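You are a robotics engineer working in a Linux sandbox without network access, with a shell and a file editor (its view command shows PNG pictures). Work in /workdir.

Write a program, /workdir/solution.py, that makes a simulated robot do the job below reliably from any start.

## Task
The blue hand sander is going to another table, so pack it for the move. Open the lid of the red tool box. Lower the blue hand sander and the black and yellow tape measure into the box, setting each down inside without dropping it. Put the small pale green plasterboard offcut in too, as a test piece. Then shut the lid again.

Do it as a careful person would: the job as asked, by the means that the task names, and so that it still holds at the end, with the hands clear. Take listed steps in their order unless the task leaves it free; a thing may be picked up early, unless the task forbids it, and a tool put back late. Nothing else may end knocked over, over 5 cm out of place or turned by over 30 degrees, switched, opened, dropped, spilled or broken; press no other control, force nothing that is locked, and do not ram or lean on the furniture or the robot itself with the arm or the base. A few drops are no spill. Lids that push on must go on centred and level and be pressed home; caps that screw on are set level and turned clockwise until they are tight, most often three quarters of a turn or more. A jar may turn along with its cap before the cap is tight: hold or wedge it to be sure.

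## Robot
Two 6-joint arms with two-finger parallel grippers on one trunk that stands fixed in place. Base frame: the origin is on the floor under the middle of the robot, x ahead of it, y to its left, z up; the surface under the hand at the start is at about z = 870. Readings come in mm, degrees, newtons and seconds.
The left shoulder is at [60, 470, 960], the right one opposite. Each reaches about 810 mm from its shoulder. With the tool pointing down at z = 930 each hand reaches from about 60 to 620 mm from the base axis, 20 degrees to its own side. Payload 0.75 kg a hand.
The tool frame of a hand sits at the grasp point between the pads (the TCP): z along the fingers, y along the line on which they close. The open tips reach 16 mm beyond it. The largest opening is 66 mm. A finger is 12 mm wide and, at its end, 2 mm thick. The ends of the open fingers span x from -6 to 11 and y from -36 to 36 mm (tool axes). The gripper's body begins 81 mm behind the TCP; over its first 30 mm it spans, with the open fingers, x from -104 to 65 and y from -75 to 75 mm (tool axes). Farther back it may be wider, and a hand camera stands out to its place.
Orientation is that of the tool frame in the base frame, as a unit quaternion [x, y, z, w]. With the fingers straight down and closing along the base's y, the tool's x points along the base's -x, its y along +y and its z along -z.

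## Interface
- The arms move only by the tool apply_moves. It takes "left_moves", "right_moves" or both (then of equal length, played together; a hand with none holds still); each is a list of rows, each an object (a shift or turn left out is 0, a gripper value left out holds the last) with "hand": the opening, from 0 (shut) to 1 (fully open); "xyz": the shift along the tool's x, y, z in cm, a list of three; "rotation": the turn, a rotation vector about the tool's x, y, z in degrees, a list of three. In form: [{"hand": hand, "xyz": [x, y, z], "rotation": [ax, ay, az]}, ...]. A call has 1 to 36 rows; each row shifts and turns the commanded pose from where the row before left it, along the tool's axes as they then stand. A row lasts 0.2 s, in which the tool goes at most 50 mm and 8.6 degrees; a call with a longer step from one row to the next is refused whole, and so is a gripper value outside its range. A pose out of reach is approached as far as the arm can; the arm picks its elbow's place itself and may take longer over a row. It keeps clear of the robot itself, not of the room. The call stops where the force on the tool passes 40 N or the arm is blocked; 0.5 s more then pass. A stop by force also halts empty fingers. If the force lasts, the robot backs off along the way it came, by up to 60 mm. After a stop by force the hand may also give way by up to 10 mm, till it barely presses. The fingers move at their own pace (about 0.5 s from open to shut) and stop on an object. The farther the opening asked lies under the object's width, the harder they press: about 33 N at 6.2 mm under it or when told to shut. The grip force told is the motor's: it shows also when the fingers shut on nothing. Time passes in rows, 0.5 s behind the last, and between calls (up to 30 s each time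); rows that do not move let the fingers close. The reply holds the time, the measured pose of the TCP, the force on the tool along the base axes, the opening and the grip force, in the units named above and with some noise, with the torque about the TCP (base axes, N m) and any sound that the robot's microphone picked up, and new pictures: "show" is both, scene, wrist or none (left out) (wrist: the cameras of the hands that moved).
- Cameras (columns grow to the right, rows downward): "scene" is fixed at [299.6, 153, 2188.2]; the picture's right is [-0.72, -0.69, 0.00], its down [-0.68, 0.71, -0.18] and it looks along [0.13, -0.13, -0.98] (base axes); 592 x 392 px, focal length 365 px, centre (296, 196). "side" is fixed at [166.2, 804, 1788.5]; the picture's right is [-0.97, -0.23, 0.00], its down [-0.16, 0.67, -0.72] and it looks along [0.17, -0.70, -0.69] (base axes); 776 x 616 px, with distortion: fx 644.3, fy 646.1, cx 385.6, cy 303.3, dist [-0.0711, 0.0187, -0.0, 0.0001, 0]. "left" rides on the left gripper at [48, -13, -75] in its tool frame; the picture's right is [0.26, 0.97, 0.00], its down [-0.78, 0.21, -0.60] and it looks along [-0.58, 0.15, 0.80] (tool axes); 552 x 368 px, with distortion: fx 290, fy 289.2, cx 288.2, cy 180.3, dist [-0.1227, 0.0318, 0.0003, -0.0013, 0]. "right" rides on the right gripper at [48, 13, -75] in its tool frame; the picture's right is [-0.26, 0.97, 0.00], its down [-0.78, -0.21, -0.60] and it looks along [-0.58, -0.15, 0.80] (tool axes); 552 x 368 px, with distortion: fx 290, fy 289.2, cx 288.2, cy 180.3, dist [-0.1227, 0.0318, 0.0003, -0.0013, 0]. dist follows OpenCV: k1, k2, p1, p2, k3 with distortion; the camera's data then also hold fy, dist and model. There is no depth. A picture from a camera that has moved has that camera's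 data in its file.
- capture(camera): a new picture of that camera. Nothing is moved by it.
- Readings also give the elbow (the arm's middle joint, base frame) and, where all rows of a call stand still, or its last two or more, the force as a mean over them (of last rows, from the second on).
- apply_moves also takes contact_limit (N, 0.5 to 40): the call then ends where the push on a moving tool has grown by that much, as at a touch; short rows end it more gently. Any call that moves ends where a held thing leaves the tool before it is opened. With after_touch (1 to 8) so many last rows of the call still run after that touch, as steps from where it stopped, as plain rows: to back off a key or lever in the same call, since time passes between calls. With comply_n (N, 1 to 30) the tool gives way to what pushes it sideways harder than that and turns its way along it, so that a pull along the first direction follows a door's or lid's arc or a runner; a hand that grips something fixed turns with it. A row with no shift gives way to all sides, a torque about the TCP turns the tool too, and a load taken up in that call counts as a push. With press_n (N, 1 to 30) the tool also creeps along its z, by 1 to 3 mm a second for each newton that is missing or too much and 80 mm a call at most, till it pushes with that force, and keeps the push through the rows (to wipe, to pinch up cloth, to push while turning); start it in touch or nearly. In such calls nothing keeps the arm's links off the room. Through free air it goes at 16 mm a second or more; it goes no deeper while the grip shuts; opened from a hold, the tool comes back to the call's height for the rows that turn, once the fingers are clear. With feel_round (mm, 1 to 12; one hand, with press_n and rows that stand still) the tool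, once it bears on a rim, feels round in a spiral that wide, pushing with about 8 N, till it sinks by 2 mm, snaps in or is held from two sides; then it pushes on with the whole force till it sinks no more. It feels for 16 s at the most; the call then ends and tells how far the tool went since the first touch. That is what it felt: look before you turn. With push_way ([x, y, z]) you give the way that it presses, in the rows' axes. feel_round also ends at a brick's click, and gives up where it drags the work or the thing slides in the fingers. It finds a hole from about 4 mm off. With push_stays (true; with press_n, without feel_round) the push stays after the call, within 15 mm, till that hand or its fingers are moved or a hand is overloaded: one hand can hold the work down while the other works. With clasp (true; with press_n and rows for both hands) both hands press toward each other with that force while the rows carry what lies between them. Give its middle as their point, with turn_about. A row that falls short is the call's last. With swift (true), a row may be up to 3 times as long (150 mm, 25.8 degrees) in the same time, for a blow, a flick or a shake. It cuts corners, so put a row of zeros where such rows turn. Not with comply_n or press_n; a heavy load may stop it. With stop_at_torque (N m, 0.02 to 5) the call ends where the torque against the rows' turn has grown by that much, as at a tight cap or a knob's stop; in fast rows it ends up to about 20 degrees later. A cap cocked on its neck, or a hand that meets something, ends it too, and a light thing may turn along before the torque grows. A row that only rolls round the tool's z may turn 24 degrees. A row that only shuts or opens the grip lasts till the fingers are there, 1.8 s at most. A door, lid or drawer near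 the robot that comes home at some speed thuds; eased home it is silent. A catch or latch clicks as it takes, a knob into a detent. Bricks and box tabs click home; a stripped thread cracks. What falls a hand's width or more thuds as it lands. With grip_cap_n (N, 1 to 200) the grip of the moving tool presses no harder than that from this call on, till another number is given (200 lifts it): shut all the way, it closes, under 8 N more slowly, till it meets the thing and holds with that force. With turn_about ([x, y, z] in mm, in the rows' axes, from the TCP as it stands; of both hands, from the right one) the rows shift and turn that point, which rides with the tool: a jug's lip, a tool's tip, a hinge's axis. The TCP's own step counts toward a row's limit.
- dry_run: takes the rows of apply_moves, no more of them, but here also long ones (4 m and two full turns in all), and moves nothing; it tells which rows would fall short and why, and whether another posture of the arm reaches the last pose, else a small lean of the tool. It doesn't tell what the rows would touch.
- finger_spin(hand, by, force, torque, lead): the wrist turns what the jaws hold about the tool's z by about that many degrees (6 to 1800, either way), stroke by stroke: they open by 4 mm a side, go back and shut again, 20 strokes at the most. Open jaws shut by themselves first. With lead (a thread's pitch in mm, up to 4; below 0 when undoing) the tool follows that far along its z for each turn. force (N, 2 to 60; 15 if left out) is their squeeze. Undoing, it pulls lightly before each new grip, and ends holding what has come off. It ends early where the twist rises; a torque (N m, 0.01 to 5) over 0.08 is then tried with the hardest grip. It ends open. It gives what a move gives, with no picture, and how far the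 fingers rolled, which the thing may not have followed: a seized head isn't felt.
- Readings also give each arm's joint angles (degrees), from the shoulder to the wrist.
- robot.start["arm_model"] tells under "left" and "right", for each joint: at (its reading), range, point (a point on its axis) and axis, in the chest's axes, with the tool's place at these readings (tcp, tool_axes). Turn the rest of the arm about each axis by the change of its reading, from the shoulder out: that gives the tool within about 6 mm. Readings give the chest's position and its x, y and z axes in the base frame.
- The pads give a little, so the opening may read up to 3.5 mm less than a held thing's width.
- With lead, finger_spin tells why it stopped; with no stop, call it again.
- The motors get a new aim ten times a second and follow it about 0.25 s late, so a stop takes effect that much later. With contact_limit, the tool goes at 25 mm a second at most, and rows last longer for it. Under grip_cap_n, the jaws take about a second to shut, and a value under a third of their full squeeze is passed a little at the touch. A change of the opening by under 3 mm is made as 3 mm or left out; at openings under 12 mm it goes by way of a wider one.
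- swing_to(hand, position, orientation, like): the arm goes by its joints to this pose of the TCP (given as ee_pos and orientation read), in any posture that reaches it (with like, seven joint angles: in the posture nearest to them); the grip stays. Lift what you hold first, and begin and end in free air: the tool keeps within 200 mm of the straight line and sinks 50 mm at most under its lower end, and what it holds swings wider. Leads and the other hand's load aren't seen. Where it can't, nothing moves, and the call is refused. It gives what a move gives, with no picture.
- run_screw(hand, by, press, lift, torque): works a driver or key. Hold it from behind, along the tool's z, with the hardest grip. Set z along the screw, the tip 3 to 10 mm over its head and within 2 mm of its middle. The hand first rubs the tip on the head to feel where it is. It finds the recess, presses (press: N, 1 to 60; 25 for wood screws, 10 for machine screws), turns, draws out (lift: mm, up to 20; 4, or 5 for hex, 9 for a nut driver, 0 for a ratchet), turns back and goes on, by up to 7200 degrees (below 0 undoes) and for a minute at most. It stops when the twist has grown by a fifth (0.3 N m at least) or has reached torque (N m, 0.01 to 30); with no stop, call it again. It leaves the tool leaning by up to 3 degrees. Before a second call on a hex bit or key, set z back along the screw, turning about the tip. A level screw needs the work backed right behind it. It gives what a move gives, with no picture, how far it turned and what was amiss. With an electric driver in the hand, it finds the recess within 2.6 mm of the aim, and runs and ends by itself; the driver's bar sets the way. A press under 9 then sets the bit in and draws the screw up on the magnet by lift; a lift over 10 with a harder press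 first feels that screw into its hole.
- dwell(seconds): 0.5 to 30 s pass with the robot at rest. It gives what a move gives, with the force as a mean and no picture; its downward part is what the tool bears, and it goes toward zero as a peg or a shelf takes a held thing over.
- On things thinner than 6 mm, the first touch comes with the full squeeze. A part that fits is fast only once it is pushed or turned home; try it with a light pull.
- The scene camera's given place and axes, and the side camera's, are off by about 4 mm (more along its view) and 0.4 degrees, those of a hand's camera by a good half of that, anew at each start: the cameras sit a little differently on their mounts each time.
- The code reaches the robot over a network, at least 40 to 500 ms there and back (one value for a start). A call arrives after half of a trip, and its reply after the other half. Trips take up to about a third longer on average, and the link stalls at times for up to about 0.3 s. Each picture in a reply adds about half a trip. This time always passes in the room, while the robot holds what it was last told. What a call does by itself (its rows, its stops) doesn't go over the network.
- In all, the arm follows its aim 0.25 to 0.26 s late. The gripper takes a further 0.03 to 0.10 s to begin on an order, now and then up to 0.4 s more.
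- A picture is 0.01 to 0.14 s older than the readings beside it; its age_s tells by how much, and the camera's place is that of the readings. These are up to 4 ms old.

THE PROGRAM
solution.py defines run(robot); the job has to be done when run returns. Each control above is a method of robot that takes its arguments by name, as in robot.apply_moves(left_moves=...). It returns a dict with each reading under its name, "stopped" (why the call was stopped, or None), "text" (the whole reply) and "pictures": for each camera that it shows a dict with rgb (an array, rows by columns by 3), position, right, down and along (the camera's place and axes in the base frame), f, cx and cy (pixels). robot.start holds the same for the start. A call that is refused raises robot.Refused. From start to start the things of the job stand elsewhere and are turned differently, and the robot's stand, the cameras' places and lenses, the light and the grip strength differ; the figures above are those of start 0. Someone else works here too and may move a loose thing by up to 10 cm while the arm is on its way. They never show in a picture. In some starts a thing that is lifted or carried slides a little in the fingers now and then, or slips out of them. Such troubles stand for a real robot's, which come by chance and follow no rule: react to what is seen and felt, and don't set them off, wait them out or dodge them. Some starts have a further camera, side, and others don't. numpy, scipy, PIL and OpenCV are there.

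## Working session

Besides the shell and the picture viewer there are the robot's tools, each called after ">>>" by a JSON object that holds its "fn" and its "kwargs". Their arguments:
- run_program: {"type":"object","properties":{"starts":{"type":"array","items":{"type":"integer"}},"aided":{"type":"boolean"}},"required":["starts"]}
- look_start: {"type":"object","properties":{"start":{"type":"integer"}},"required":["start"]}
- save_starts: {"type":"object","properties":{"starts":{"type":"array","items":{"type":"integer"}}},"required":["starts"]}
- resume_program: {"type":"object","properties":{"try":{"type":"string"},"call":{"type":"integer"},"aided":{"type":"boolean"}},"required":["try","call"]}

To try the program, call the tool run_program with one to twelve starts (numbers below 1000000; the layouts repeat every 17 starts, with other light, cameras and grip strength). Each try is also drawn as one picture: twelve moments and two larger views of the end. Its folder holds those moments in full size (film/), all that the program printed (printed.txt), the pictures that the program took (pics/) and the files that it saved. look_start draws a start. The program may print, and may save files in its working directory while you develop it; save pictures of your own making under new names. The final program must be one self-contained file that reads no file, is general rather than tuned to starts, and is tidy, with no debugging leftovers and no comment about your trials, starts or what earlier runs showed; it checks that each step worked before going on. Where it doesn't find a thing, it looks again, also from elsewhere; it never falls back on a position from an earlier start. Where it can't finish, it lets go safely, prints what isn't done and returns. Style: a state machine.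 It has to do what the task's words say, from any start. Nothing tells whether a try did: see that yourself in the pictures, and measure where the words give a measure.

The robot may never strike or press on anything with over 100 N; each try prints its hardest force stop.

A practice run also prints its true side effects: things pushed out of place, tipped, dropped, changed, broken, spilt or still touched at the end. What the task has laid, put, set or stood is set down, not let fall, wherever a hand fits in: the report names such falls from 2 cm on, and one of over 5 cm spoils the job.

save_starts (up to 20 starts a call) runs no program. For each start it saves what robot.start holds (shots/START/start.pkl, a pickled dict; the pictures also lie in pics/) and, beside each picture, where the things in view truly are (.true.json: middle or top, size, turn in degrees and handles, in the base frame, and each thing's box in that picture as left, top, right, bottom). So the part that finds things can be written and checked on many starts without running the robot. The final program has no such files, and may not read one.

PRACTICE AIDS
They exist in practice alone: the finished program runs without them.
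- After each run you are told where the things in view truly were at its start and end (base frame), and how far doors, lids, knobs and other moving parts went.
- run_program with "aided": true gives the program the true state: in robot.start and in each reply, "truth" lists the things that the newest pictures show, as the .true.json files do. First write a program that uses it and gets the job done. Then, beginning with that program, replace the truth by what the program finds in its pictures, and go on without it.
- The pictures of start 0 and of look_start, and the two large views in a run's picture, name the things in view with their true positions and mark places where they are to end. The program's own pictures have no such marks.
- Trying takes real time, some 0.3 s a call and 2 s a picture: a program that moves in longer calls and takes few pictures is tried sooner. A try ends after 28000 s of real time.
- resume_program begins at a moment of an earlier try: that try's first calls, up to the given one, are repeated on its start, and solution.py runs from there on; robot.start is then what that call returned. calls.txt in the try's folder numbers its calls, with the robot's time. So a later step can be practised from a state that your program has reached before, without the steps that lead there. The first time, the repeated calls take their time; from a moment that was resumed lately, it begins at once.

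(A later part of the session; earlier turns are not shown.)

```bash
cd /workdir && cat src/10_geometry.py src/20_kinematics.py src/30_vision.py; sed -n 305,316p src/70_job.py
```

```text
"""Pack the hand sander, the tape measure and the plasterboard offcut into the red tool box.

The right hand raises the lid by its carrying handle, the left hand takes it by a side wall and
swings it open; shutting runs the other way round. Things are found by fitting their outlines in
the fixed cameras, and again in the hand's camera just before each grasp. Lengths are in mm,
angles in degrees, and poses are 4 x 4 matrices (or stacks of them) in the base frame.
"""
import itertools
import math

import cv2
import numpy as np
from scipy.spatial.transform import Rotation

# ---------------------------------------------------------------------------- geometry

X, Y, Z = np.eye(3)
inverse = np.linalg.inv


def length(vector):
    return np.linalg.norm(vector, axis=-1)


def unit(vector):
    return np.asarray(vector, float) / length(vector)[..., None]


def shift(vector):
    pose = np.tile(np.eye(4), np.shape(vector)[:-1] + (1, 1))
    pose[..., :3, 3] = vector
    return pose


def spin(axis, angle=1.0):
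    """A turn by the rotation vector axis * angle."""
    vector = np.asarray(axis, float) * np.asarray(angle, float)[..., None]
    pose = shift(np.zeros_like(vector))
    turns = Rotation.from_rotvec(vector.reshape(-1, 3), degrees=True).as_matrix()
    pose[..., :3, :3] = turns.reshape(vector.shape + (3,))
    return pose


def position(pose):
    return pose[..., :3, 3]


def rotation(pose):
    return Rotation.from_matrix(pose[..., :3, :3]).as_rotvec(degrees=True)


def heading(vector):
    return np.degrees(np.arctan2(vector[..., 1], vector[..., 0]))


def aimed(point, z, y):
    """The tool at a point, with its fingers along z, closing as nearly along y as they can."""
    z = unit(z)
    y = unit(y - z * (y @ z))
    pose = shift(point)
    pose[:3, :3] = np.column_stack([np.cross(y, z), y, z])
    return pose


def turned(pose, turn):
    """A pose turned about its own origin, in the axes of the base."""
    return shift(position(pose)) @ turn @ shift(-position(pose)) @ pose


def placed(points, pose):
    return points @ np.swapaxes(pose[..., :3, :3], -1, -2) + pose[..., None, :3, 3]


def between(a, b, step=20.0, turn=5.0):
    """Poses on the straight way from a (left out) to b."""
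    way, twist = position(b) - position(a), rotation(inverse(a) @ b)
    count = max(1, math.ceil(max(length(way) / step, length(twist) / turn)))
    shares = np.arange(1, count + 1) / count
    return shift(way * shares[:, None]) @ a @ spin(twist, shares)


def grid(*values):
    return np.array(list(itertools.product(*values)), float)


def ring(radius, start=0, end=360, count=25):
    angles = np.radians(np.linspace(start, end, count))
    return radius * np.column_stack([np.cos(angles), np.sin(angles)])


def prism(outline, axis, *levels):
    """Points of a flat outline, repeated at the given levels along one axis."""
    return np.vstack([np.insert(outline, axis, level, axis=1) for level in levels])


def rounded_rectangle(centre, half, radius):
    corners = ((1, 1), (-1, 1), (-1, -1), (1, -1))
    return np.vstack([centre + (np.array(half) - radius) * corner + ring(radius, 90 * k, 90 * k + 90, 5)
                      for k, corner in enumerate(corners)])


# ---------------------------------------------------------------------------- the arm's build

SHOULDERS = {"left": np.array([60.0, 470, 960]), "right": np.array([60.0, -470, 960])}
UPPER_ARM, FOREARM, HAND = 305.9, 300.0, 200.0
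EASY_REACH, FULL_REACH = 584.0, 598.0
LOWEST_JOINTS = np.array([-165, -85, 0, -165, 14, -160])
HIGHEST_JOINTS = np.array([165, 75, 155, 165, 120, 160])
OPEN_GAP = 66.0


def wrist_of(tool):
    return position(tool) - HAND * tool[..., :3, 2]


def joints_of(shoulder, tool):
    """Azimuth, lean of the upper arm, bend of the elbow and the three wrist angles."""
    wrist = wrist_of(tool) - shoulder
    bend = np.arccos(np.clip((length(wrist) ** 2 - UPPER_ARM ** 2 - FOREARM ** 2) / (2 * UPPER_ARM * FOREARM), -1, 1))
    lean = (np.arctan2(length(wrist[..., :2]), wrist[..., 2])
            - np.arctan2(FOREARM * np.sin(bend), UPPER_ARM + FOREARM * np.cos(bend)))
    azimuth, lean, bend = heading(wrist), np.degrees(lean), np.degrees(bend)
    rest = spin(Y, -lean - bend) @ spin(Z, -azimuth) @ tool
    return np.stack([azimuth, lean, bend, heading(rest[..., :3, 2]),
                     np.degrees(np.arccos(np.clip(rest[..., 2, 2], -1, 1))),
                     heading(rest[..., 2, :3] * (-1, 1, 1))], axis=-1)


def elbow_of(shoulder, joints):
    return shift(shoulder) @ spin(Z, joints[..., 0]) @ spin(Y, joints[..., 1]) @ shift(UPPER_ARM * Z)


def tool_of(shoulder, joints):
    wrist = elbow_of(shoulder, joints) @ spin(Y, joints[..., 2]) @ shift(FOREARM * Z)
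    return wrist @ spin(Z, joints[..., 3]) @ spin(Y, joints[..., 4]) @ spin(Z, joints[..., 5]) @ shift(HAND * Z)


def slack(shoulder, tool):
    """How far inside its range of easy postures the arm is; below 0 the pose is out of reach."""
    joints = joints_of(shoulder, tool)
    room = np.minimum(joints - LOWEST_JOINTS, HIGHEST_JOINTS - joints).min(axis=-1)
    return np.minimum(room, EASY_REACH + 1 - length(wrist_of(tool) - shoulder))


def leaned(shoulder, tool, reach=EASY_REACH):
    """The pose, with the tool leaned about its grasp point as far as it takes to reach it."""
    back, to_shoulder = -tool[..., :3, 2], shoulder - position(tool)
    far = length(to_shoulder)
    allowed = np.arccos(np.clip((far ** 2 + HAND ** 2 - reach ** 2) / (2 * HAND * far), -1, 1))
    angle = np.arccos(np.clip(np.sum(back * to_shoulder, axis=-1) / far, -1, 1))
    return turned(tool, spin(unit(np.cross(back, to_shoulder) + 1e-9), np.degrees(np.maximum(angle - allowed, 0))))


def finger(gap, sign, depths):
    """Corners of a finger in the tool frame, at these depths behind its tip."""
    corners = np.vstack([grid((-2 - 0.1 * d, 8.4 + 0.22 * d), (0, 2 + 0.38 * d), (16 - d,)) for d in depths])
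    return (corners + gap / 2 * Y) * (1, sign, 1)


# ---------------------------------------------------------------------------- vision

# Each colour measure is higher on the thing than around it, by about the given contrast.
COLOURS = {
    "red": (lambda r, g, b: (r - g - 0.7 * np.maximum(g - b, 0)) / (r + 15), 0.14),
    "dark red": (lambda r, g, b: -np.log(r + 15), 0.10),
    "brick": (lambda r, g, b: (r - g) / (r + 15), 0.07),
    "blue": (lambda r, g, b: (b - r) / (np.maximum(b, r) + 15), 0.25),
    "green": (lambda r, g, b: np.maximum(g - r - np.maximum(b - g, 0), -0.02 * g) / (g + 15), 0.06),
    "not brown": (lambda r, g, b: np.minimum(g - r, 0) / (r + 15), 0.08),
    "yellow": (lambda r, g, b: (g - b - np.maximum(r - 1.35 * g, 0)) / (r + 40), 0.20),
    "black": (lambda r, g, b: -np.log(b + 15), 0.30),
}


class View:
    """One picture with its camera, whose given pose is moved by the correction. doubt tells how
    far off the view may put a thing: along x, y and z, and turned about them."""

    def __init__(self, picture, correction, doubt):
        self.rgb = cv2.GaussianBlur(np.asarray(picture["rgb"], np.float32), (0, 0), 0.7)
        self.position = position(correction @ shift(picture["position"]))
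        self.axes = correction[:3, :3] @ np.column_stack([picture["right"], picture["down"], picture["along"]])
        self.doubt = doubt
        self.focal = np.array([picture["f"], picture.get("fy", picture["f"])], float)
        self.centre = np.array([picture["cx"], picture["cy"]], float)
        self.lens = np.array(picture.get("dist", np.zeros(5)), float)
        self.size = np.array(self.rgb.shape[1::-1])
        self.hidden = np.zeros(self.rgb.shape[:2], np.uint8)
        self.colours = {}

    def colour(self, name):
        if name not in self.colours:
            self.colours[name] = COLOURS[name][0](*cv2.split(self.rgb))
        return self.colours[name]

    def local(self, points):
        return (points - self.position) @ self.axes

    def pixels(self, local):
        x, y = (local[:, :2] / np.maximum(local[:, 2:], 1.0)).T
        k1, k2, p1, p2, k3 = self.lens
        rr = x * x + y * y
        scale = 1 + rr * (k1 + rr * (k2 + rr * k3))
        bent = np.column_stack([x * scale + 2 * p1 * x * y + p2 * (rr + 2 * x * x),
                                y * scale + p1 * (rr + 2 * y * y) + 2 * p2 * x * y])
        return self.centre + self.focal * bent

    def reach(self, point, distance):
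        """How many pixels a distance spans at a point."""
        return min(60, math.ceil(distance * self.focal[0] / length(point - self.position)))

    def on_level(self, pixels, z):
        """Where the rays through these pixels meet the level z."""
        camera = np.array([[self.focal[0], 0, self.centre[0]], [0, self.focal[1], self.centre[1]], [0, 0, 1]])
        flat = cv2.undistortPoints(np.array(pixels, float).reshape(-1, 1, 2), camera, self.lens)[:, 0]
        rays = np.column_stack([flat, np.ones(len(flat))]) @ self.axes.T
        return self.position + rays * ((z - self.position[2]) / np.minimum(rays[:, 2:], -1e-3))

    def look_up(self, layer, pixels):
        column, row = np.clip(np.round(pixels), 0, self.size - 1).astype(int).T
        return layer[row, column]

    def shows(self, pixels):
        return np.all((pixels > 1) & (pixels < self.size - 2), axis=1) & (self.look_up(self.hidden, pixels) == 0)

    def share_shown(self, points):
        return self.shows(self.pixels(self.local(points))).mean()

    def colour_at(self, name, points):
        return self.look_up(self.colour(name), self.pixels(self.local(points)))

    def outline(self, points, spacing):
        """Samples on the outline of a convex body, as rows of weights on its points, in two
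        slightly offset sets whose difference runs clockwise round the body."""
        local = self.local(points)
        ahead = np.flatnonzero(local[:, 2] > 10 + 0.25 * np.hypot(local[:, 0], local[:, 1]))
        if len(ahead) < 3:
            return np.zeros((2, 0, len(points)))
        flat = local[ahead, :2] / local[ahead, 2:] * self.focal
        hull = cv2.convexHull(flat.astype(np.float32), returnPoints=False)[:, 0]
        after = np.roll(hull, -1)
        lengths = length(flat[after] - flat[hull]) + 1e-6
        marks = np.arange(spacing / 2, lengths.sum(), spacing)
        edge = np.searchsorted(np.cumsum(lengths), marks)
        share = 1 - (np.cumsum(lengths)[edge] - marks) / lengths[edge]
        first, second = ahead[hull[edge]], ahead[after[edge]]
        share = share * local[first, 2] / (share * local[first, 2] + (1 - share) * local[second, 2])
        weights = np.zeros((2, len(marks), len(points)))
        for layer, t in zip(weights, (share, share + 1e-3)):
            layer[np.arange(len(marks)), first] += 1 - t
            layer[np.arange(len(marks)), second] += t
        return weights

    def hide(self, points, margin):
        samples = self.outline(points, 8)[0]
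        if len(samples) > 2:
            polygon = np.round(self.pixels(self.local(samples @ points))).astype(np.int32)
            cv2.fillPoly(self.hidden, [polygon], 1)
            cv2.polylines(self.hidden, [polygon], True, 1, 2 * margin)

    def edges(self, points, colour, reach, spacing):
        """Seeks, within reach pixels of a body's outline, where the colour drops off outward."""
        here, beside = self.outline(points, spacing)
        pixels = self.pixels(self.local(here @ points))
        along = self.pixels(self.local(beside @ points)) - pixels
        normals = np.column_stack([along[:, 1], -along[:, 0]]) / (np.hypot(*along.T)[:, None] + 1e-12)
        seen = self.shows(pixels)
        here, pixels, normals = here[seen], pixels[seen], normals[seen]
        if not len(here):
            return here, pixels, normals, np.zeros(0)
        width = max(2, reach // 4)
        steps = np.arange(-reach - width, reach + width + 1)
        track = pixels[:, None] + normals[:, None] * steps[:, None]
        profile = cv2.remap(self.colour(colour), track.astype(np.float32), None, cv2.INTER_LINEAR)
        blind = ~self.shows(track.reshape(-1, 2)).reshape(profile.shape)
        kernel = np.r_[np.ones(width), 0, -np.ones(width)][None] / width
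        drop = cv2.filter2D(profile, -1, kernel)[:, width:-width] / COLOURS[colour][1]
        drop[cv2.dilate(blind.astype(np.uint8), np.ones((1, 2 * width + 1)))[:, width:-width] > 0] = 0
        steps = steps[width:-width]
        best = np.argmax(drop * np.exp(-0.7 * (steps / reach) ** 2), axis=1)
        rows = np.arange(len(best))
        for _ in range(2):
            best = np.clip(best, 1, len(steps) - 2)
            best += np.argmax([drop[rows, best + k] for k in (-1, 0, 1)], axis=0) - 1
        best = np.clip(best, 1, len(steps) - 2)
        before, peak, after = (drop[rows, best + k] for k in (-1, 0, 1))
        offset = steps[best] + np.clip((after - before) / (2 * np.maximum(2 * peak - before - after, 1e-6)), -1, 1)
        return here, pixels + normals * offset[:, None], normals, np.clip(peak, 0, 1) ** 2

    def blobs(self, colour, threshold, z):
        """Patches of a colour, each as points on the level z, with its area there."""
        mask = (self.colour(colour) > threshold) & (self.hidden == 0)
        count, labels, stats, _ = cv2.connectedComponentsWithStats(mask.astype(np.uint8))
        for k in range(1, count):
            if stats[k, cv2.CC_STAT_AREA] >= 4:
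                points = self.on_level(np.argwhere(labels == k)[:, ::-1], z)
                ray = np.median(points, axis=0) - self.position
                yield points, len(points) * length(ray) ** 3 / abs(ray[2]) / self.focal.prod()


class Fit:
    """Adjusts the parameters of a model till its outlines lie on the edges in a view.

    model(x) gives a list of (points of a convex body, colour); guess and doubt are the mean and
    the spread of what is known beforehand. quality is the share of the outline that was matched.
    """

    def __init__(self, view, model, guess, doubt, reach, spacing=3.0):
        self.x = guess = np.array(guess, float)
        doubt = np.array(doubt, float)
        self.quality = self.matched = 0.0
        tolerance = max(1.5, spacing / 3)
        reaches = [math.ceil(tolerance + 1)] * 2
        while reaches[0] < reach:
            reaches.insert(0, math.ceil(reaches[0] * 1.5))
        for reach in [reaches[0]] + reaches:
            found = [view.edges(points, colour, reach, spacing) for points, colour in model(self.x)]
            targets, normals, strength = (np.concatenate([f[k] for f in found]) for k in (1, 2, 3))
            if len(targets) < 8:
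                self.quality = self.matched = 0.0
                return

            def misses(x):
                points = np.vstack([f[0] @ body for f, (body, _) in zip(found, model(x))])
                return np.sum((view.pixels(view.local(points)) - targets) * normals, axis=1)

            miss = misses(self.x)
            slopes = np.column_stack([(misses(self.x + 0.01 * e) - miss) / 0.01 for e in np.eye(len(guess))])
            step = np.zeros(len(guess))
            for scale in np.array([1.0, 0.5, 0.3, 0.25]) * reach:
                weights = strength / (1 + ((miss + slopes @ step) / scale) ** 2) ** 2 / (0.4 * reach + 0.6) ** 2
                self.certainty = slopes.T @ (slopes * weights[:, None]) + np.diag(doubt ** -2)
                step = np.linalg.solve(self.certainty, (guess - self.x) / doubt ** 2 - slopes.T @ (weights * miss))
            self.x = self.x + step
            self.matched = float(np.sum(strength / (1 + ((miss + slopes @ step) / tolerance) ** 4)))
            self.quality = self.matched / len(targets)
            self.marks = targets, strength, miss + slopes @ step


def quality(fit):
    return fit.quality



    def decide(self):
        """Chooses the next step of the job."""
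        waiting = [thing for thing in self.things if not thing.packed]
        lid_open = self.box.angle > 85
        self.choose_lid_hands()
        if lid_open and self.choose_retaking():
            return self.approach
        if not waiting:
            return self.take_open_lid if lid_open else self.finish
        least = GRAZING_MARGIN if self.dead_ends else TIGHT_MARGIN
        for wanted, most_shifts in ((FAIR_MARGIN, 2), (least, 6)):
```

```bash
cd /workdir && cat src/40_things.py src/60_arm.py; cat dev/build.sh dev/trace.py; ls /tmp/mc_mov.txt; wc -l /tmp/mc_mov.txt; tail -5 /tmp/mc_mov.txt; ps aux | grep mc.py | head
```

```text
# ---------------------------------------------------------------------------- the things

TABLE = 870.0
FIXED_CAMERA_DOUBT = (20, 20, 1, 0.2, 0.2, 15)
HAND_CAMERA_DOUBT = (15, 15, 6, 2.5, 2.5, 10)
LOAD_DOUBT = (12, 12, 8, 5, 5, 4)


def nudged(pose, x):
    return shift(x[:3]) @ turned(pose, spin(x[3:6]))


def on_table(point, yaw):
    return shift([point[0], point[1], TABLE]) @ spin(Z, yaw)


def in_work_area(point):
    return 200 < point[0] < 900 and abs(point[1]) < 750


def long_heading(points):
    spread = np.cov(points[:, :2].T)
    return math.degrees(math.atan2(2 * spread[0, 1], spread[0, 0] - spread[1, 1])) / 2


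class Thing:
    """A thing to pack. Its frame has the origin under its middle, x along it and z up.

    parts are its coloured convex bodies; it is sought as a patch of one colour, given as
    (colour, threshold, middle of the patch, least area, largest area), and may lie at any of the
    yaws to that patch. A fit counts from the least quality on. The fingers close along y, where it
    is width thick, in one of the grasps; unless it is round there, they square it up. Its berth
    is its place in the box, if it has one.
    """

    def __init__(self, name, blocks, parts, patch, yaws, least_quality, width, grasps, berth=None, is_round=False):
        self.name, self.blocks, self.parts = name, blocks, parts
        self.patch, self.yaws, self.least_quality = patch, yaws, least_quality
        self.width, self.grasps, self.berth, self.is_round = width, grasps, berth, is_round
        self.low, self.high = np.min(blocks, axis=(0, 1)), np.max(blocks, axis=(0, 1))
        self.flat, self.opening = self.high[2] < 20, min(width + 22, OPEN_GAP)
        self.pose, self.found, self.packed = None, False, False
        self.shifts, self.falls, self.failed_grasps = 0, 0, []

    def corners(self):
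        """Points all round its foot and along its top."""
        along = np.linspace(self.low[0], self.high[0], 2 + int(self.high[0] / 15))
        return np.vstack([grid(along, (self.low[1], 0, self.high[1]), (0,)), grid(along, (0,), (self.high[2],))])

    def tipping(self, grasp):
        """By how much the closing fingers tip it about its x."""
        return 0 if self.is_round else np.degrees(np.arctan(grasp[..., 2, 1] / grasp[..., 1, 1]))

    def fit(self, view, seed, distance):
        """The fit that starts from a pose which may be off by the distance."""
        fit = Fit(view, lambda x: [(placed(points, nudged(seed, x)), colour) for points, colour in self.parts],
                  np.zeros(6), view.doubt, view.reach(position(seed), distance), view.reach(position(seed), 3) + 1)
        fit.pose = nudged(seed, fit.x)
        return fit

    def right_way_round(self, view, fit):
        """The fit, or the one turned end for end about its patch if that is better."""
        off_middle = self.patch[2][0]
        if not off_middle:
            return fit
        reverse = self.fit(view, fit.pose @ shift(2 * off_middle * X) @ spin(Z, 180), 12)
        return reverse if reverse.quality > fit.quality + 0.02 else fit

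    def seeds(self, view):
        """Rough poses for each patch of the thing's colour."""
        colour, threshold, middle, least, most = self.patch
        return [on_table(points.mean(axis=0), long_heading(points) + yaw) @ shift([-middle[0], 0, 0])
                for points, area in view.blobs(colour, threshold, TABLE + middle[2])
                if least < area < most and in_work_area(points.mean(axis=0)) for yaw in self.yaws]

    def search(self, view):
        """The best fit anywhere in the view, or None."""
        fits = [self.fit(view, seed, 25) for seed in self.seeds(view)]
        return max((fit for fit in fits if fit.quality > max(self.least_quality, 0.55)
                    and view.share_shown(placed(self.corners(), fit.pose)) > 0.6), key=quality, default=None)


def grasps_at(point, beyond, rolls):
    """Tool poses from above, pitched and rolled about a point that lies this far beyond the TCP."""
    roll, pitch, flip = grid(rolls, range(-48, 49, 6), (0, 180)).T
    return shift(point) @ spin(X, roll) @ spin(Y, 180 + pitch) @ spin(Z, flip) @ shift(-beyond * Z)


def things_to_pack():
    handle = prism(ring(15) + (0, 68), 0, -85, 28.6)
    plate = grid((-86, 85), (-40, 40), (0, 10))
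    case = np.vstack([prism(np.vstack([ring(34, 0, 180, 11) + (0, 32), grid((-35, 35), (0, 20))]), 1, -14.5, 14.5),
                      prism(ring(26, count=13) + (0, 32), 1, -17, 17)])
    slab = grid((-35, 35), (-25, 25), (0, 12))
    return [
        Thing("hand sander", [((-86, -40, 0), (86, 40, 11)), ((-86, -15, 0), (58, 15, 83))],
              [(handle, "blue"), (plate, "brick")], ("blue", 0.2, (-28, 0, 70), 1000, 9000), (0, 180), 0.6,
              30, grasps_at((-10, 0, 68), -3, range(-30, 31, 10)), berth=(-35, 85), is_round=True),
        Thing("tape measure", [((-36, -17, 0), (36, 17, 45)), ((-26, -17, 0), (26, 17, 67))],
              [(case, "black")], ("yellow", 0.28, (0, 0, 45), 30, 4000), (0, 45, 90, 135), 0.42,
              33, grasps_at((0, 0, 41), 6, range(-20, 21, 10)), berth=(40, -25)),
        Thing("plasterboard offcut", [((-35, -25, 0), (35, 25, 12))],
              [(slab[1::2], "green"), (slab, "not brown")], ("green", 0.04, (0, 0, 14), 1000, 6000), (0, 60, 120), 0.45,
              50, grasps_at((0, 0, 3), 13, (0,)))]


class Box:
    """The tool box. Its frame has the origin under its middle, x towards the hinge and z up.
    The lid's frame lies in the hinge and has the same axes while the lid is shut."""

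    HINGE = shift([107, 0, 124])
    RIM, FLOOR, OPEN = 123, 5, 105
    BODY = np.vstack([prism(rounded_rectangle((0, 0), (96.5, 193.5), 16), 2, 0),
                      prism(rounded_rectangle((0, 0), (105, 198), 16), 2, RIM)])
    LID = np.vstack([prism(rounded_rectangle((-107, 0), (104.5 - inset, 198.5 - inset), max(16 - inset, 1)), 2, z)
                     for inset, z in ((0, 0), (0, 39.5), (5, 51.5), (17, 56.5))])
    PATCHES = [grid((-171, -43), (99 * sign, 179 * sign), (56.5,)) for sign in (1, -1)]

    def __init__(self, pose, angle):
        self.pose, self.angle = pose, angle

    def lid(self, angle=None):
        return self.pose @ self.HINGE @ spin(Y, self.angle if angle is None else angle)

    def covers(self, point):
        return bool(np.all(np.abs(position(inverse(self.pose) @ shift(point))[:2]) < (100, 195)))

    def fit(self, view, distance, angle_doubt):
        """The fit that starts from this box, which may be off by the distance."""
        top_shows = position(inverse(self.lid()) @ shift(view.position))[2] > 90

        def moved(x):
            return Box(nudged(self.pose, x), self.angle + x[6])

        def model(x):
            box = moved(x)
            lid = box.lid()
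            return ([(placed(self.LID, lid), "red")]
                    + [(placed(patch, lid), "dark red") for patch in self.PATCHES if top_shows]
                    + ([(placed(self.BODY, box.pose), "black")] if self.angle > 60 else []))

        middle = position(self.pose @ shift(150 * Z))
        fit = Fit(view, model, np.zeros(7), view.doubt + (angle_doubt,), view.reach(middle, distance), 5)
        fit.box = moved(fit.x)
        return fit

    @classmethod
    def fits(cls, view, angles):
        """The fits that start from each large red patch, with the lid at each of the angles."""
        for angle in angles:
            middle = position(cls(np.eye(4), angle).lid() @ shift([-107, 0, 35]))
            for points, area in view.blobs("red", 0.36, TABLE + middle[2]):
                if area > 12000 and in_work_area(points.mean(axis=0)):
                    corners = cv2.boxPoints(cv2.minAreaRect(points[:, :2].astype(np.float32)))
                    side = max(np.diff(corners[:3], axis=0), key=length)
                    seed = on_table(corners.mean(axis=0), heading(side) % 180 - 90) @ shift([-middle[0], 0, 0])
                    yield cls(seed, angle).fit(view, 35, 4)


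# ---------------------------------------------------------------------------- driving an arm


class Setback(Exception):
    """A step did not go as planned."""


def usual_trailing(lean):
    """By how much each joint trails its command while its angle falls, and while it grows."""
    return np.array([[-0.2, -1.1 - 0.024 * lean, -0.4, -0.3, -0.4, -0.3],
                     [0.1, 0.5 - 0.007 * lean, 0.4, 0.4, 0.3, 0.2]])


class Arm:
    """One arm. Its readings are off by errors of the wrist joints and of the shoulder's place,
    which it learns from a look at the box. Its commands lead each joint by what friction and sag
    take away; that depends on whether the joint's angle is growing."""

    def __init__(self, robot, side):
        self.robot, self.side = robot, side
        self.sign = 1 if side == "left" else -1
        self.shoulder, self.joint_errors = SHOULDERS[side], np.zeros(6)
        self.calibrated = False
        self.read(robot.start)
        self.forget_goal()
        self.home, self.home_posture = self.goal, self.posture

    def read(self, reply):
        point, quaternion, angles = (reply[f"{self.side}_{name}"] for name in ("ee_pos", "orientation", "joint angles"))
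        self.posture = {"position": point, "orientation": quaternion, "like": angles}
        self.reading = shift(point) @ spin(Rotation.from_quat(quaternion).as_rotvec(degrees=True))
        self.wrist_flipped = angles[5] < 0
        self.gap = reply[f"{self.side}_finger_gap"]
        self.upward_force = reply[f"{self.side}_wrist_force"][2]
        self.report = reply.get("text", "")

    def forget_goal(self):
        self.command, self.goal = self.reading, self.pose()
        self.growing, self.more_trailing = np.full(6, 0.5), np.zeros((2, 6))

    def pose(self):
        return tool_of(self.shoulder, joints_of(SHOULDERS[self.side], self.reading) + self.joint_errors)

    def above(self, pose):
        return position(self.pose())[2] - position(pose)[2]

    def links(self):
        """The corners of the hand and the arm, as a few convex bodies."""
        tool = self.pose()
        joints = self.shoulder, position(elbow_of(self.shoulder, joints_of(self.shoulder, tool))), wrist_of(tool)
        cube = grid((-45, 45), (-45, 45), (-45, 45))
        hand = grid((-104, 65), (-40, 40), (-200, -75)), grid((-25, 25), (-75, 75), (-105, 0))
        limbs = [np.vstack([cube + a, cube + b]) for a, b in zip(joints, joints[1:])]
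        return limbs + [placed(part, tool) for part in hand]

    def calibrate(self, true_pose):
        """Takes the hand's true pose at the present reading."""
        self.shoulder = SHOULDERS[self.side] + wrist_of(true_pose) - wrist_of(self.reading)
        self.joint_errors = joints_of(self.shoulder, true_pose) - joints_of(SHOULDERS[self.side], self.reading)
        self.goal, self.calibrated = true_pose, True

    def send(self, rows, **options):
        """Plays the rows; tells whether their poses were all within reach."""
        reply = self.robot.apply_moves(**{f"{self.side}_moves": rows}, **options)
        self.read(reply)
        if reply["stopped"]:
            self.forget_goal()
            raise Setback(f"the {self.side} arm was stopped ({reply['stopped']})")
        reached = "out of reach" not in self.report
        if not reached:
            self.swing_to(self.posture)
        return reached

    def swing_to(self, posture):
        """Goes to a posture by the joints, which also makes its command known again."""
        self.read(self.robot.swing_to(hand=self.side, **posture))
        self.forget_goal()

    def joints_for(self, goal):
        return joints_of(self.shoulder, leaned(self.shoulder, goal, FULL_REACH))

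    def joint_misses(self):
        return self.joints_for(self.goal) - joints_of(self.shoulder, self.pose())

    def push(self, *goals, step=20.0):
        """Goes straight from goal to goal, by at most step millimetres a row."""
        way = [self.goal]
        for goal in goals:
            way.extend(between(way[-1], goal, step, step / 4.5))
        postures = self.joints_for(np.array(way)) - self.joint_errors
        rows = []
        for last, joints in zip(postures, postures[1:]):
            self.growing = np.clip(self.growing + 2 * (joints - last), 0, 1)
            falling, growing = usual_trailing(joints[1]) + self.more_trailing
            aim = tool_of(SHOULDERS[self.side], joints + falling + self.growing * (growing - falling))
            for part in between(self.command, aim, 45, 8):
                change = inverse(self.command) @ part
                rows.append({"xyz": (position(change) / 10).tolist(), "rotation": rotation(change).tolist()})
                self.command = part
        self.goal = way[-1]
        for first in range(0, len(rows), 36):
            if not self.send(rows[first:first + 36]):
                raise Setback(f"the {self.side} arm fell short")

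    def move(self, *goals, step=20.0):
        """Like push, but with nothing in the way, so that the next move can make up for the miss."""
        self.push(*goals, step=step)
        shares = np.array([1 - self.growing, self.growing])
        self.more_trailing = np.clip(self.more_trailing + 0.9 * shares * self.joint_misses(), -3, 3)

    def settle(self, within=2.5):
        """Brings the hand to its goal."""
        for _ in range(4):
            miss = inverse(self.goal) @ self.pose()
            if length(position(miss)) < within and length(rotation(miss)) < 2:
                return
            misses = self.joint_misses()
            self.growing = np.where(np.abs(misses) > 0.25, misses > 0, self.growing)
            self.move(self.goal)

    def relax(self):
        """Stops pressing on what the hand touches."""
        self.goal = self.pose()
        self.push(self.goal)

    def blocked(self):
        """Whether something has held the hand up on its way down."""
        return self.above(self.goal) > 6 and self.upward_force > 12

    def land(self, goal):
        """Comes down to a goal, and on in small steps till the hand or its load rests on something.
        Tells how far above the goal that was."""
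        self.push(shift(14 * Z) @ goal, step=8)
        heights = [np.inf] * 3
        for _ in range(20):
            heights.append(self.above(goal))
            lag = position(self.reading)[2] - position(self.command)[2]
            felt = heights[-3] - heights[-1] < 3 and self.upward_force > 11
            stalled = heights[-4] - heights[-1] < 2.5 and lag > 5
            if felt or stalled or lag > 18:
                self.relax()
                return heights[-1]
            self.push(shift(-3 * Z) @ self.goal)
        raise Setback(f"the {self.side} hand found nothing to rest on")

    def wait(self):
        self.send([{}, {}])

    def grip(self, gap, force=200):
        self.send([{"hand": float(np.clip(gap / OPEN_GAP, 0, 1))}, {}], grip_cap_n=force)

    def view(self, doubt=HAND_CAMERA_DOUBT):
        picture = self.robot.capture(camera=self.side)["pictures"][self.side]
        view = View(picture, self.pose() @ inverse(self.reading), doubt)
        for sign in (1, -1):
            view.hide(placed(finger(self.gap, sign, range(0, 80, 15)), self.pose()), 12)
        return view


#!/bin/sh
# build.sh [final | extra files]
cd /workdir
if [ "$1" = final ]; then cat src/*.py > solution.py; else cat src/*.py dev/trace.py "$@" > solution.py; fi
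python3 -m py_compile solution.py && rm -rf __pycache__


# ==== DEV ONLY ====
import pickle, traceback, functools
np.set_printoptions(suppress=True,linewidth=200,precision=1)
_LOG=[]; _STATE={'n':0}; _F=open('trace.txt','w'); _print=print
def print(*a,**k):
    _print(*a,file=_F,flush=True)
    if a and not str(a[0]).startswith((' ','==')): _print(f"[#{_STATE['n']}]",*[str(x).replace('the force on the tool passed its limit at','').split('(the readings')[0].split('; the commanded')[0] for x in a])
class _Robot:
    def __init__(s,r): s._r=r; s.start=r.start; s.Refused=r.Refused
    def __getattr__(s,n):
        f=getattr(s._r,n)
        def g(**k):
            r=f(**k); _STATE['n']+=1; _STATE['t']=r.get('clock',_STATE.get('t',0)); _STATE['last']=r
            _LOG.append((n,k,r)); return r
        return g
def _wrap(cls,name,after):
    f=getattr(cls,name)
    @functools.wraps(f)
    def g(s,*a,**k):
        try: r=f(s,*a,**k)
        except BaseException as e:
            after(s,e,*a,**k); raise
        after(s,r,*a,**k); return r
    setattr(cls,name,g)
def _sent(a,r,rows,**k):
    rep=_STATE['last']; import sys
    fr=sys._getframe(2); names=[]
    while fr and len(names)<3:
        if fr.f_code.co_name not in('g','move','push','send'): names.append(fr.f_code.co_name)
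        fr=fr.f_back
    heard=[l for l in a.report.split('\n') if l.startswith('heard')]
    print(f"   #{_STATE['n']} t{_STATE['t']:.0f} {a.side[0]} {'<'.join(n for n in names[:2] if n!='run')} n{len(rows)} p{position(a.pose()).round()} e{position(a.pose())-position(a.goal)} r{length(rotation(a.goal@inverse(a.pose()))):.1f} lag{position(a.reading)[2]-position(a.command)[2]:.1f} g{a.gap} F{np.round(rep[a.side+'_wrist_force']).astype(int)}",*heard)
_wrap(Arm,'send',_sent)
_wrap(Arm,'calibrate',lambda a,r,T: print('  calibrated',a.side,a.shoulder-SHOULDERS[a.side],a.joint_errors,_STATE.get('q')))
def _p(T): return f"{position(T).round()} {heading(T[:3,0]):.1f}"
_wrap(Job,'find_box',lambda j,r,*v: print(f"  #{_STATE['n']} box",r,j.box and _p(j.box.pose),j.box and round(j.box.angle,1),_STATE.get('q')))
_wrap(Job,'find_thing',lambda j,r,t,v: print('  ',t.name,r,t.pose is not None and _p(t.pose),t.packed))
_wrap(Job,'sight',lambda j,r,a,t: print(f"  #{_STATE['n']} sight",r,_p(t.pose),_STATE.get('q')))
_wrap(Job,'box_as_seen',lambda j,r,a: print(f"  #{_STATE['n']} seen",r if isinstance(r,BaseException) else (_p(r.pose),round(r.angle,1)),_STATE.get('q')))
_wrap(Job,'load_has_slid',lambda j,r: print(f"  #{_STATE['n']} load" if r is False else 'slid',r,_STATE.get('q')))
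_VIEWS={}
def _fitted(f,r,view,model,*a):
    import sys
    key=getattr(sys._getframe(2).f_locals.get('self'),'name','box')
    d=_VIEWS.setdefault(id(view),(_STATE['n'],view,{}))[2]
    if key not in d or f.matched>d[key].matched: d[key]=f
    _STATE['q']=f'q{d[key].quality:.2f} m{d[key].matched:.0f} x{d[key].x}'
_wrap(Fit,'__init__',_fitted)
def _dump():
    for n,view,d in _VIEWS.values():
        im=view.rgb.astype(np.uint8); im[view.hidden>0]//=2
        for f in d.values():
            if f.quality>0:
                for (u,v),s,m in zip(*f.marks): cv2.circle(im,(int(round(u)),int(round(v))),0 if view.doubt==FIXED_CAMERA_DOUBT else 1,(0,255,0) if s>.5 and abs(m)<1.3 else (255,0,255),-1)
        cv2.imwrite(f'fit{n:03d}.png',im[:,:,::-1])
def _mv(j,r,t,ib,least):
    if r is not True: print('  no move for',t.name,ib,least); return
    T=t.pose@j.grasp
    print('  move',t.name,ib,least,'tilt',round(float(np.degrees(np.arccos(np.clip(-T[2,2],-1,1))))),'joints',joints_of(j.arm.shoulder,T).round(),'pull' if j.pull is not None else 'spot',j.pull if j.pull is not None else _p((inverse(j.box.pose) if ib else np.eye(4))@j.spot))
_wrap(Job,'choose_move',_mv)
def _announce(name):
    f=getattr(Job,name)
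    @functools.wraps(f)
    def g(s):
        print(f"== {name} #{_STATE['n']}"); _LOG.append(('state',name,None))
        if name in _HOOKS: _HOOKS[name](s)
        return f(s)
    setattr(Job,name,g)
_HOOKS={}
for _n in 'survey calibrate decide raise_lid prop_lid swing_open take_open_lid lower_lid ease_shut approach pick carry set_down drag recover finish give_up'.split(): _announce(_n)
def run(robot):
    try: Job(_Robot(robot)).run()
    except SystemExit: print('EXIT')
    except Exception: print(traceback.format_exc())
    finally: _print(' '.join(k for m,k,_ in _LOG if m=='state' and k not in('decide','survey','approach','carry','prop_lid','swing_open','lower_lid','ease_shut','calibrate')),f"t={_STATE.get('t')}"); _dump(); pickle.dump((robot.start,_LOG),open('log.pkl','wb'))
/tmp/mc_mov.txt
0 /tmp/mc_mov.txt
agent     9540  0.0  0.0   4320  2652 ?        S    11:21   0:00 grep mc.py
```

```bash
cd /workdir && ls dev runs | head -150 && cat dev/lib.py && cat dev/audit.py && cat dev/v1.py | head -60
```

```text
dev:
ang.py
audit.py
base.py
build.sh
c1.py
c2.py
c3.py
calib.py
common.py
drift.py
e1.py
e2.py
e3.py
e4.py
e5.py
ed.py
f1.py
f2.py
f3.py
f4.py
fitlid.py
hg.py
inhand.py
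lay.py
lay2.py
lib.py
mc.py
moved.py
moved2.py
p1.py
p2.py
p3.py
p4.py
p5.py
p6.py
p7.py
p8.py
p9.py
q1.py
q2.py
q3.py
q4.py
s1.py
s2.py
s3.py
shape.py
show.py
sights.py
src_v1
src_v2
t1.py
t2.py
t3.py
tr.py
trace.py
v1.py
v2.py
v3.py
x1.py
x2.py
x3.py
x4.py
x5.py
x6.py
x7.py

runs:
002_start4
003_start4
004_start4
005_start2
005_start4
005_start7
006_start3
007_start0
008_start0
009_start0
010_start0
011_start1
011_start2
011_start3
011_start4
011_start5
011_start6
011_start7
011_start8
012_start1
012_start10
012_start11
012_start12
012_start13
012_start14
012_start15
012_start16
012_start9
013_start17
013_start18
013_start19
013_start20
013_start30
013_start33
014_start21
014_start22
014_start23
014_start24
014_start25
014_start26
014_start27
014_start28
014_start29
014_start31
014_start32
014_start33
015_start33
015_start6
016_start15
016_start24
017_start34
017_start35
017_start36
017_start37
017_start38
017_start39
017_start40
017_start41
017_start42
017_start43
017_start44
017_start45
018_start33
018_start37
019_start33
019_start37
019_start44
020_start33
020_start37
020_start39
020_start40
020_start42
020_start44
021_start46
021_start47
021_start48
021_start49
021_start50
021_start51
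021_start52
021_start53
021_start54
import sys,glob; sys.path.insert(0,'/workdir/dev')
from common import *
for _f in sorted(glob.glob('/workdir/src/*.py')): exec(compile(open(_f).read(),_f,'exec'))
np.set_printoptions(suppress=True,linewidth=200,precision=2)
def draw(view,fit,sc=1):
    im=cv2.resize(view.rgb.astype(np.uint8),None,fx=sc,fy=sc,interpolation=cv2.INTER_CUBIC)
    if fit is not None and fit.quality>0:
        for (u,v),s,m in zip(*fit.marks):
            cv2.circle(im,(int((u+.5)*sc),int((v+.5)*sc)),1 if sc>1 else 0,(0,255,0) if s>.5 and abs(m)<1 else (255,0,255),-1)
    return im
def wire(im,view,parts,sc=1,col=(0,255,255)):
    for pts,_ in parts:
        w=view.outline(pts,3)[0]
        for u,v in view.pixels(view.local(w@pts)): cv2.circle(im,(int((u+.5)*sc),int((v+.5)*sc)),0,col,-1)
    return im
def joint(views,model,shape,sdoubt,guesses,doubt,reach,spacing=3,rounds=3):
    shape=np.array(shape,float); ns=len(shape)
    for it in range(rounds):
        H=np.zeros((ns,ns)); g=np.zeros(ns); fits=[]
        for k,v in enumerate(views):
            f=Fit(v,lambda x:model(k,x[:ns],x[ns:]),np.r_[shape,guesses[k]],np.r_[sdoubt,doubt],reach,spacing); fits.append(f)
            if f.quality<0.3: continue
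            I=np.linalg.inv(np.linalg.inv(f.certainty)[:ns,:ns]); g+=I@(f.x[:ns]-shape); H+=I-np.diag(np.array(sdoubt,float)**-2)
        shape=shape+np.linalg.solve(H+np.diag(np.array(sdoubt,float)**-2),g)
        print(shape,np.round(np.mean([f.quality for f in fits]),3))
    return shape,fits
def handpose(r,side):
    T=shift(np.array(r[side+'_ee_pos'])); T[:3,:3]=Rotation.from_quat(r[side+'_orientation']).as_matrix(); return T
def truebox(t):
    l=t["fitter's tool box lid"]; v=np.array(l['pivot'])-np.array(l['handles'][0]); a1=np.arctan2(v[1],v[0])
    a2=np.arctan2(-l['axis'][0],l['axis'][1]); a=(a1+a2)/2
    c=(np.array(l['pivot'])+np.array(l['handles'][0]))/2
    return shift([c[0],c[1],870.])@spin(Z,np.degrees(a))
def truepose(t):
    return shift([*t['centre'][:2],t['foot_top_z'][0]])@spin(Z,t['yaw'])
import sys,glob,pickle,re,numpy as np,os
N=["hand sander","tape measure","plasterboard offcut"]; B="fitter's tool box"
shifts=[]
for d in sorted(sum((glob.glob(a) for a in sys.argv[1:]),[])):
    if not os.path.exists(d+'/log.pkl'): continue
    start,log=pickle.load(open(d+'/log.pkl','rb'))
    if 'truth' not in start: continue
    def T(r): return {t['name']:t for t in r.get('truth') or [] if not (t['name']==N[2] and t['centre'][0]>800)}
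    last=T(start); b0=np.array(last[B]['centre']); st=''; notes=[]; n=0; mx=0; fmax=0; held=None
    for m,k,r in log:
        if m=='state': st=k; continue
        n+=1; now=T(r)
        rows=k.get('left_moves') or k.get('right_moves') or []
        for nm in N:
            if nm in now and nm in last:
                dz=last[nm]['centre'][2]-now[nm]['centre'][2]
                if rows and rows[0].get('hand',0)>0 and dz>=4: notes.append(f'#{n} {st} {nm[-6:]} fell {dz:.0f}')
                if now[nm].get('tilt',0)>25 and last[nm].get('tilt',0)<=25: notes.append(f"#{n} {st} {nm[-6:]} tilt {now[nm]['tilt']}")
                dd=np.linalg.norm(np.subtract(now[nm]['centre'],last[nm]['centre']))
                if dd>8 and st in('raise_lid','prop_lid','swing_open','calibrate') and now[nm]['centre'][2]<920: notes.append(f'#{n} {st} {nm[-6:]} moved {dd:.0f}')
        if B in now:
            dd=np.linalg.norm(np.subtract(now[B]['centre'],last[B]['centre']))
            if dd>(4 if st in('approach','pick','carry','set_down','drag','survey') else 14): notes.append(f'#{n} {st} box {dd:.0f}')
            if now[B].get('tilt',0)>4 and last[B].get('tilt',0)<=4: notes.append(f"#{n} {st} box tilt {now[B]['tilt']}")
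        if 'thud' in r.get('text',''): notes.append(f'#{n} {st} thud')
        if r.get('stopped'): notes.append(f'#{n} {st} stop')
        last.update(now)
    b=last[B]; s=np.linalg.norm(np.subtract(b['centre'],b0)); shifts.append(s)
    if s>25: notes.append(f'box shift {s:.0f}')
    a=np.radians(b['yaw']); R=np.array([[np.cos(a),np.sin(a)],[-np.sin(a),np.cos(a)]])
    for nm,z in zip(N,(915,907,880)):
        p=R@np.subtract(last[nm]['centre'],b['centre'])[:2]
        if abs(p[0])>190 or abs(p[1])>95 or abs(last[nm]['centre'][2]-z)>2 or last[nm].get('tilt',0)>3: notes.append(f"END {nm} {p.round()} z{last[nm]['centre'][2]} tilt {last[nm].get('tilt')}")
    if notes: print(d.split('/')[-1],'; '.join(notes[:12]))
print(len(shifts),'runs; box shift',np.percentile(shifts,[50,90,100]).round())
# dataset of hand sights: (run, call, thing index, picture, correction, tool pose, gap, fitted pose)
from lib import *
import re
def nums(s): return [float(x) for x in re.findall(r'-?\d+\.?\d*(?:e-?\d+)?',s)]
out=[]
for d in sorted(glob.glob('../runs/01[4-7]_*')+glob.glob('../runs/02[0-9]_*')+glob.glob('../runs/03[1-9]_*')):
    if not os.path.exists(d+'/log.pkl'): continue
    st,log=pickle.load(open(d+'/log.pkl','rb')); calls=[(m,k,r) for m,k,r in log if m!='state']
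    class R: start=st
    arms={s:Arm(R,s) for s in SHOULDERS}; cur=None
    for l in open(d+'/trace.txt'):
        if l.startswith('  calibrated'):
            s=l.split()[1]; v=nums(l); arms[s].shoulder=SHOULDERS[s]+v[:3]; arms[s].joint_errors=np.array(v[3:9])
        if l.startswith('  move'): cur=['sander','tape','offcut'].index(next(w for w in ('sander','tape','offcut') if w in l))
        m=re.match(r'\s*#(\d+) sight (.*?)\[(.*?)\] (\S+) q(\S+)',l)
        if m:
            n=int(m.group(1)); _,k,r=calls[n-1]; a=arms[k['camera']]
            a.read(next(c[2] for c in calls[n-1::-1] if a.side+'_ee_pos' in c[2]))
            out.append(dict(run=d[8:],n=n,thing=cur,pic=r['pictures'][a.side],corr=a.pose()@inverse(a.reading),tool=a.pose(),gap=a.gap,pose=shift(nums(m.group(3)))@spin(Z,float(m.group(4))),q=float(m.group(5)),lost='not where' in l,truth=r.get('truth')))
pickle.dump(out,open('/tmp/sights.pkl','wb')); print(len(out),[sum(o['thing']==k for o in out) for k in range(3)])
```

```bash
cd /workdir && grep -n "box" runs/035_start135/trace.txt | head -60
```

```text
2:  #1 box True [457. -68. 870.] 2.4 0 q0.93 m168 x[ 0.9 -0.3 -0.2  0.   0.   0.   0. ]
33:  #23 box True [457. -68. 870.] 2.4 0 q0.93 m168 x[ 1.  -0.3 -0.2  0.   0.   0.   0. ]
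57:  #41 box True [457. -68. 870.] 2.6 20.8 q0.79 m89 x[ 0.1 -0.6 -0.  -0.   0.   0.2 -0.6]
65:  #49 box True [455. -68. 870.] 2.4 25.4 q0.88 m140 x[-1.4  0.2 -0.2  0.   0.  -0.1  4.6]
78:  #60 box True [456. -70. 870.] 1.8 105 q0.68 m138 x[-1.3 -0.5 -0.4  0.  -0.  -0.  -0. ]
97:  #71 box True [456. -70. 870.] 1.9 105 q0.68 m138 x[-1.4 -0.5 -0.4  0.  -0.  -0.  -0. ]
101:  #74 box True [456. -68. 870.] 1.8 105 q0.67 m124 x[-1.5 -0.2 -0.3  0.  -0.  -0.  -0. ]
104:  #77 box True [456. -68. 870.] 1.8 105 q0.67 m124 x[-1.4 -0.2 -0.3  0.  -0.1 -0.  -0. ]
120:  #91 box True [456. -69. 870.] 1.8 105 q0.68 m138 x[-1.3 -0.3 -0.4  0.  -0.  -0.1 -0. ]
138:  #101 box True [456. -70. 870.] 1.8 105 q0.68 m138 x[-1.2 -0.4 -0.4  0.  -0.  -0.  -0. ]
142:  #105 box True [479. -71. 870.] 1.8 95.9 q0.71 m97 x[24.3  8.3 -0.1  0.  -0.  -0.4 -9.1]
143:carry: the box has moved
149:  #109 box True [480. -70. 870.] 1.8 95.6 q0.72 m96 x[ 0.5  0.2 -0.   0.   0.  -0.  -0.3]
152:  #112 box True [480. -70. 870.] 1.8 95.6 q0.71 m96 x[-0.  0. -0.  0.  0. -0.  0.]
170:  #128 box True [459. -71. 870.] 2.1 105 q0.69 m140 x[-1.3 -0.2 -0.4  0.  -0.   0.  -0. ]
204:  #154 box True [459. -71. 870.] 2.1 105 q0.68 m139 x[-1.1 -0.3 -0.4  0.  -0.  -0.  -0. ]
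208:  #158 box True [482. -72. 870.] 2.1 95.9 q0.66 m97 x[24.3  9.3 -0.1  0.  -0.  -0.4 -9.1]
209:carry: the box has moved
215:  #162 box True [482. -71. 870.] 2.1 95.9 q0.66 m98 x[24.6  9.  -0.1  0.  -0.  -0.2 -9.1]
218:  #165 box True [482. -71. 870.] 2.0 95.6 q0.66 m96 x[ 0.5  0.  -0.   0.  -0.  -0.  -0.3]
232:  #177 box True [459. -71. 870.] 2.1 105 q0.69 m139 x[-1.3 -0.2 -0.4  0.  -0.  -0.  -0. ]
240:  #180 box True [459. -69. 870.] 2.1 105 q0.66 m110 x[-1.3 -0.1 -0.2  0.  -0.   0.1 -0. ]
279:  #216 box True [464. -69. 870.] 2.4 0 q0.93 m167 x[ 4.   0.1 -0.3  0.   0.   0.2  1.7]
285:the sander, the tape measure and the offcut are in the box, and its lid is shut
```

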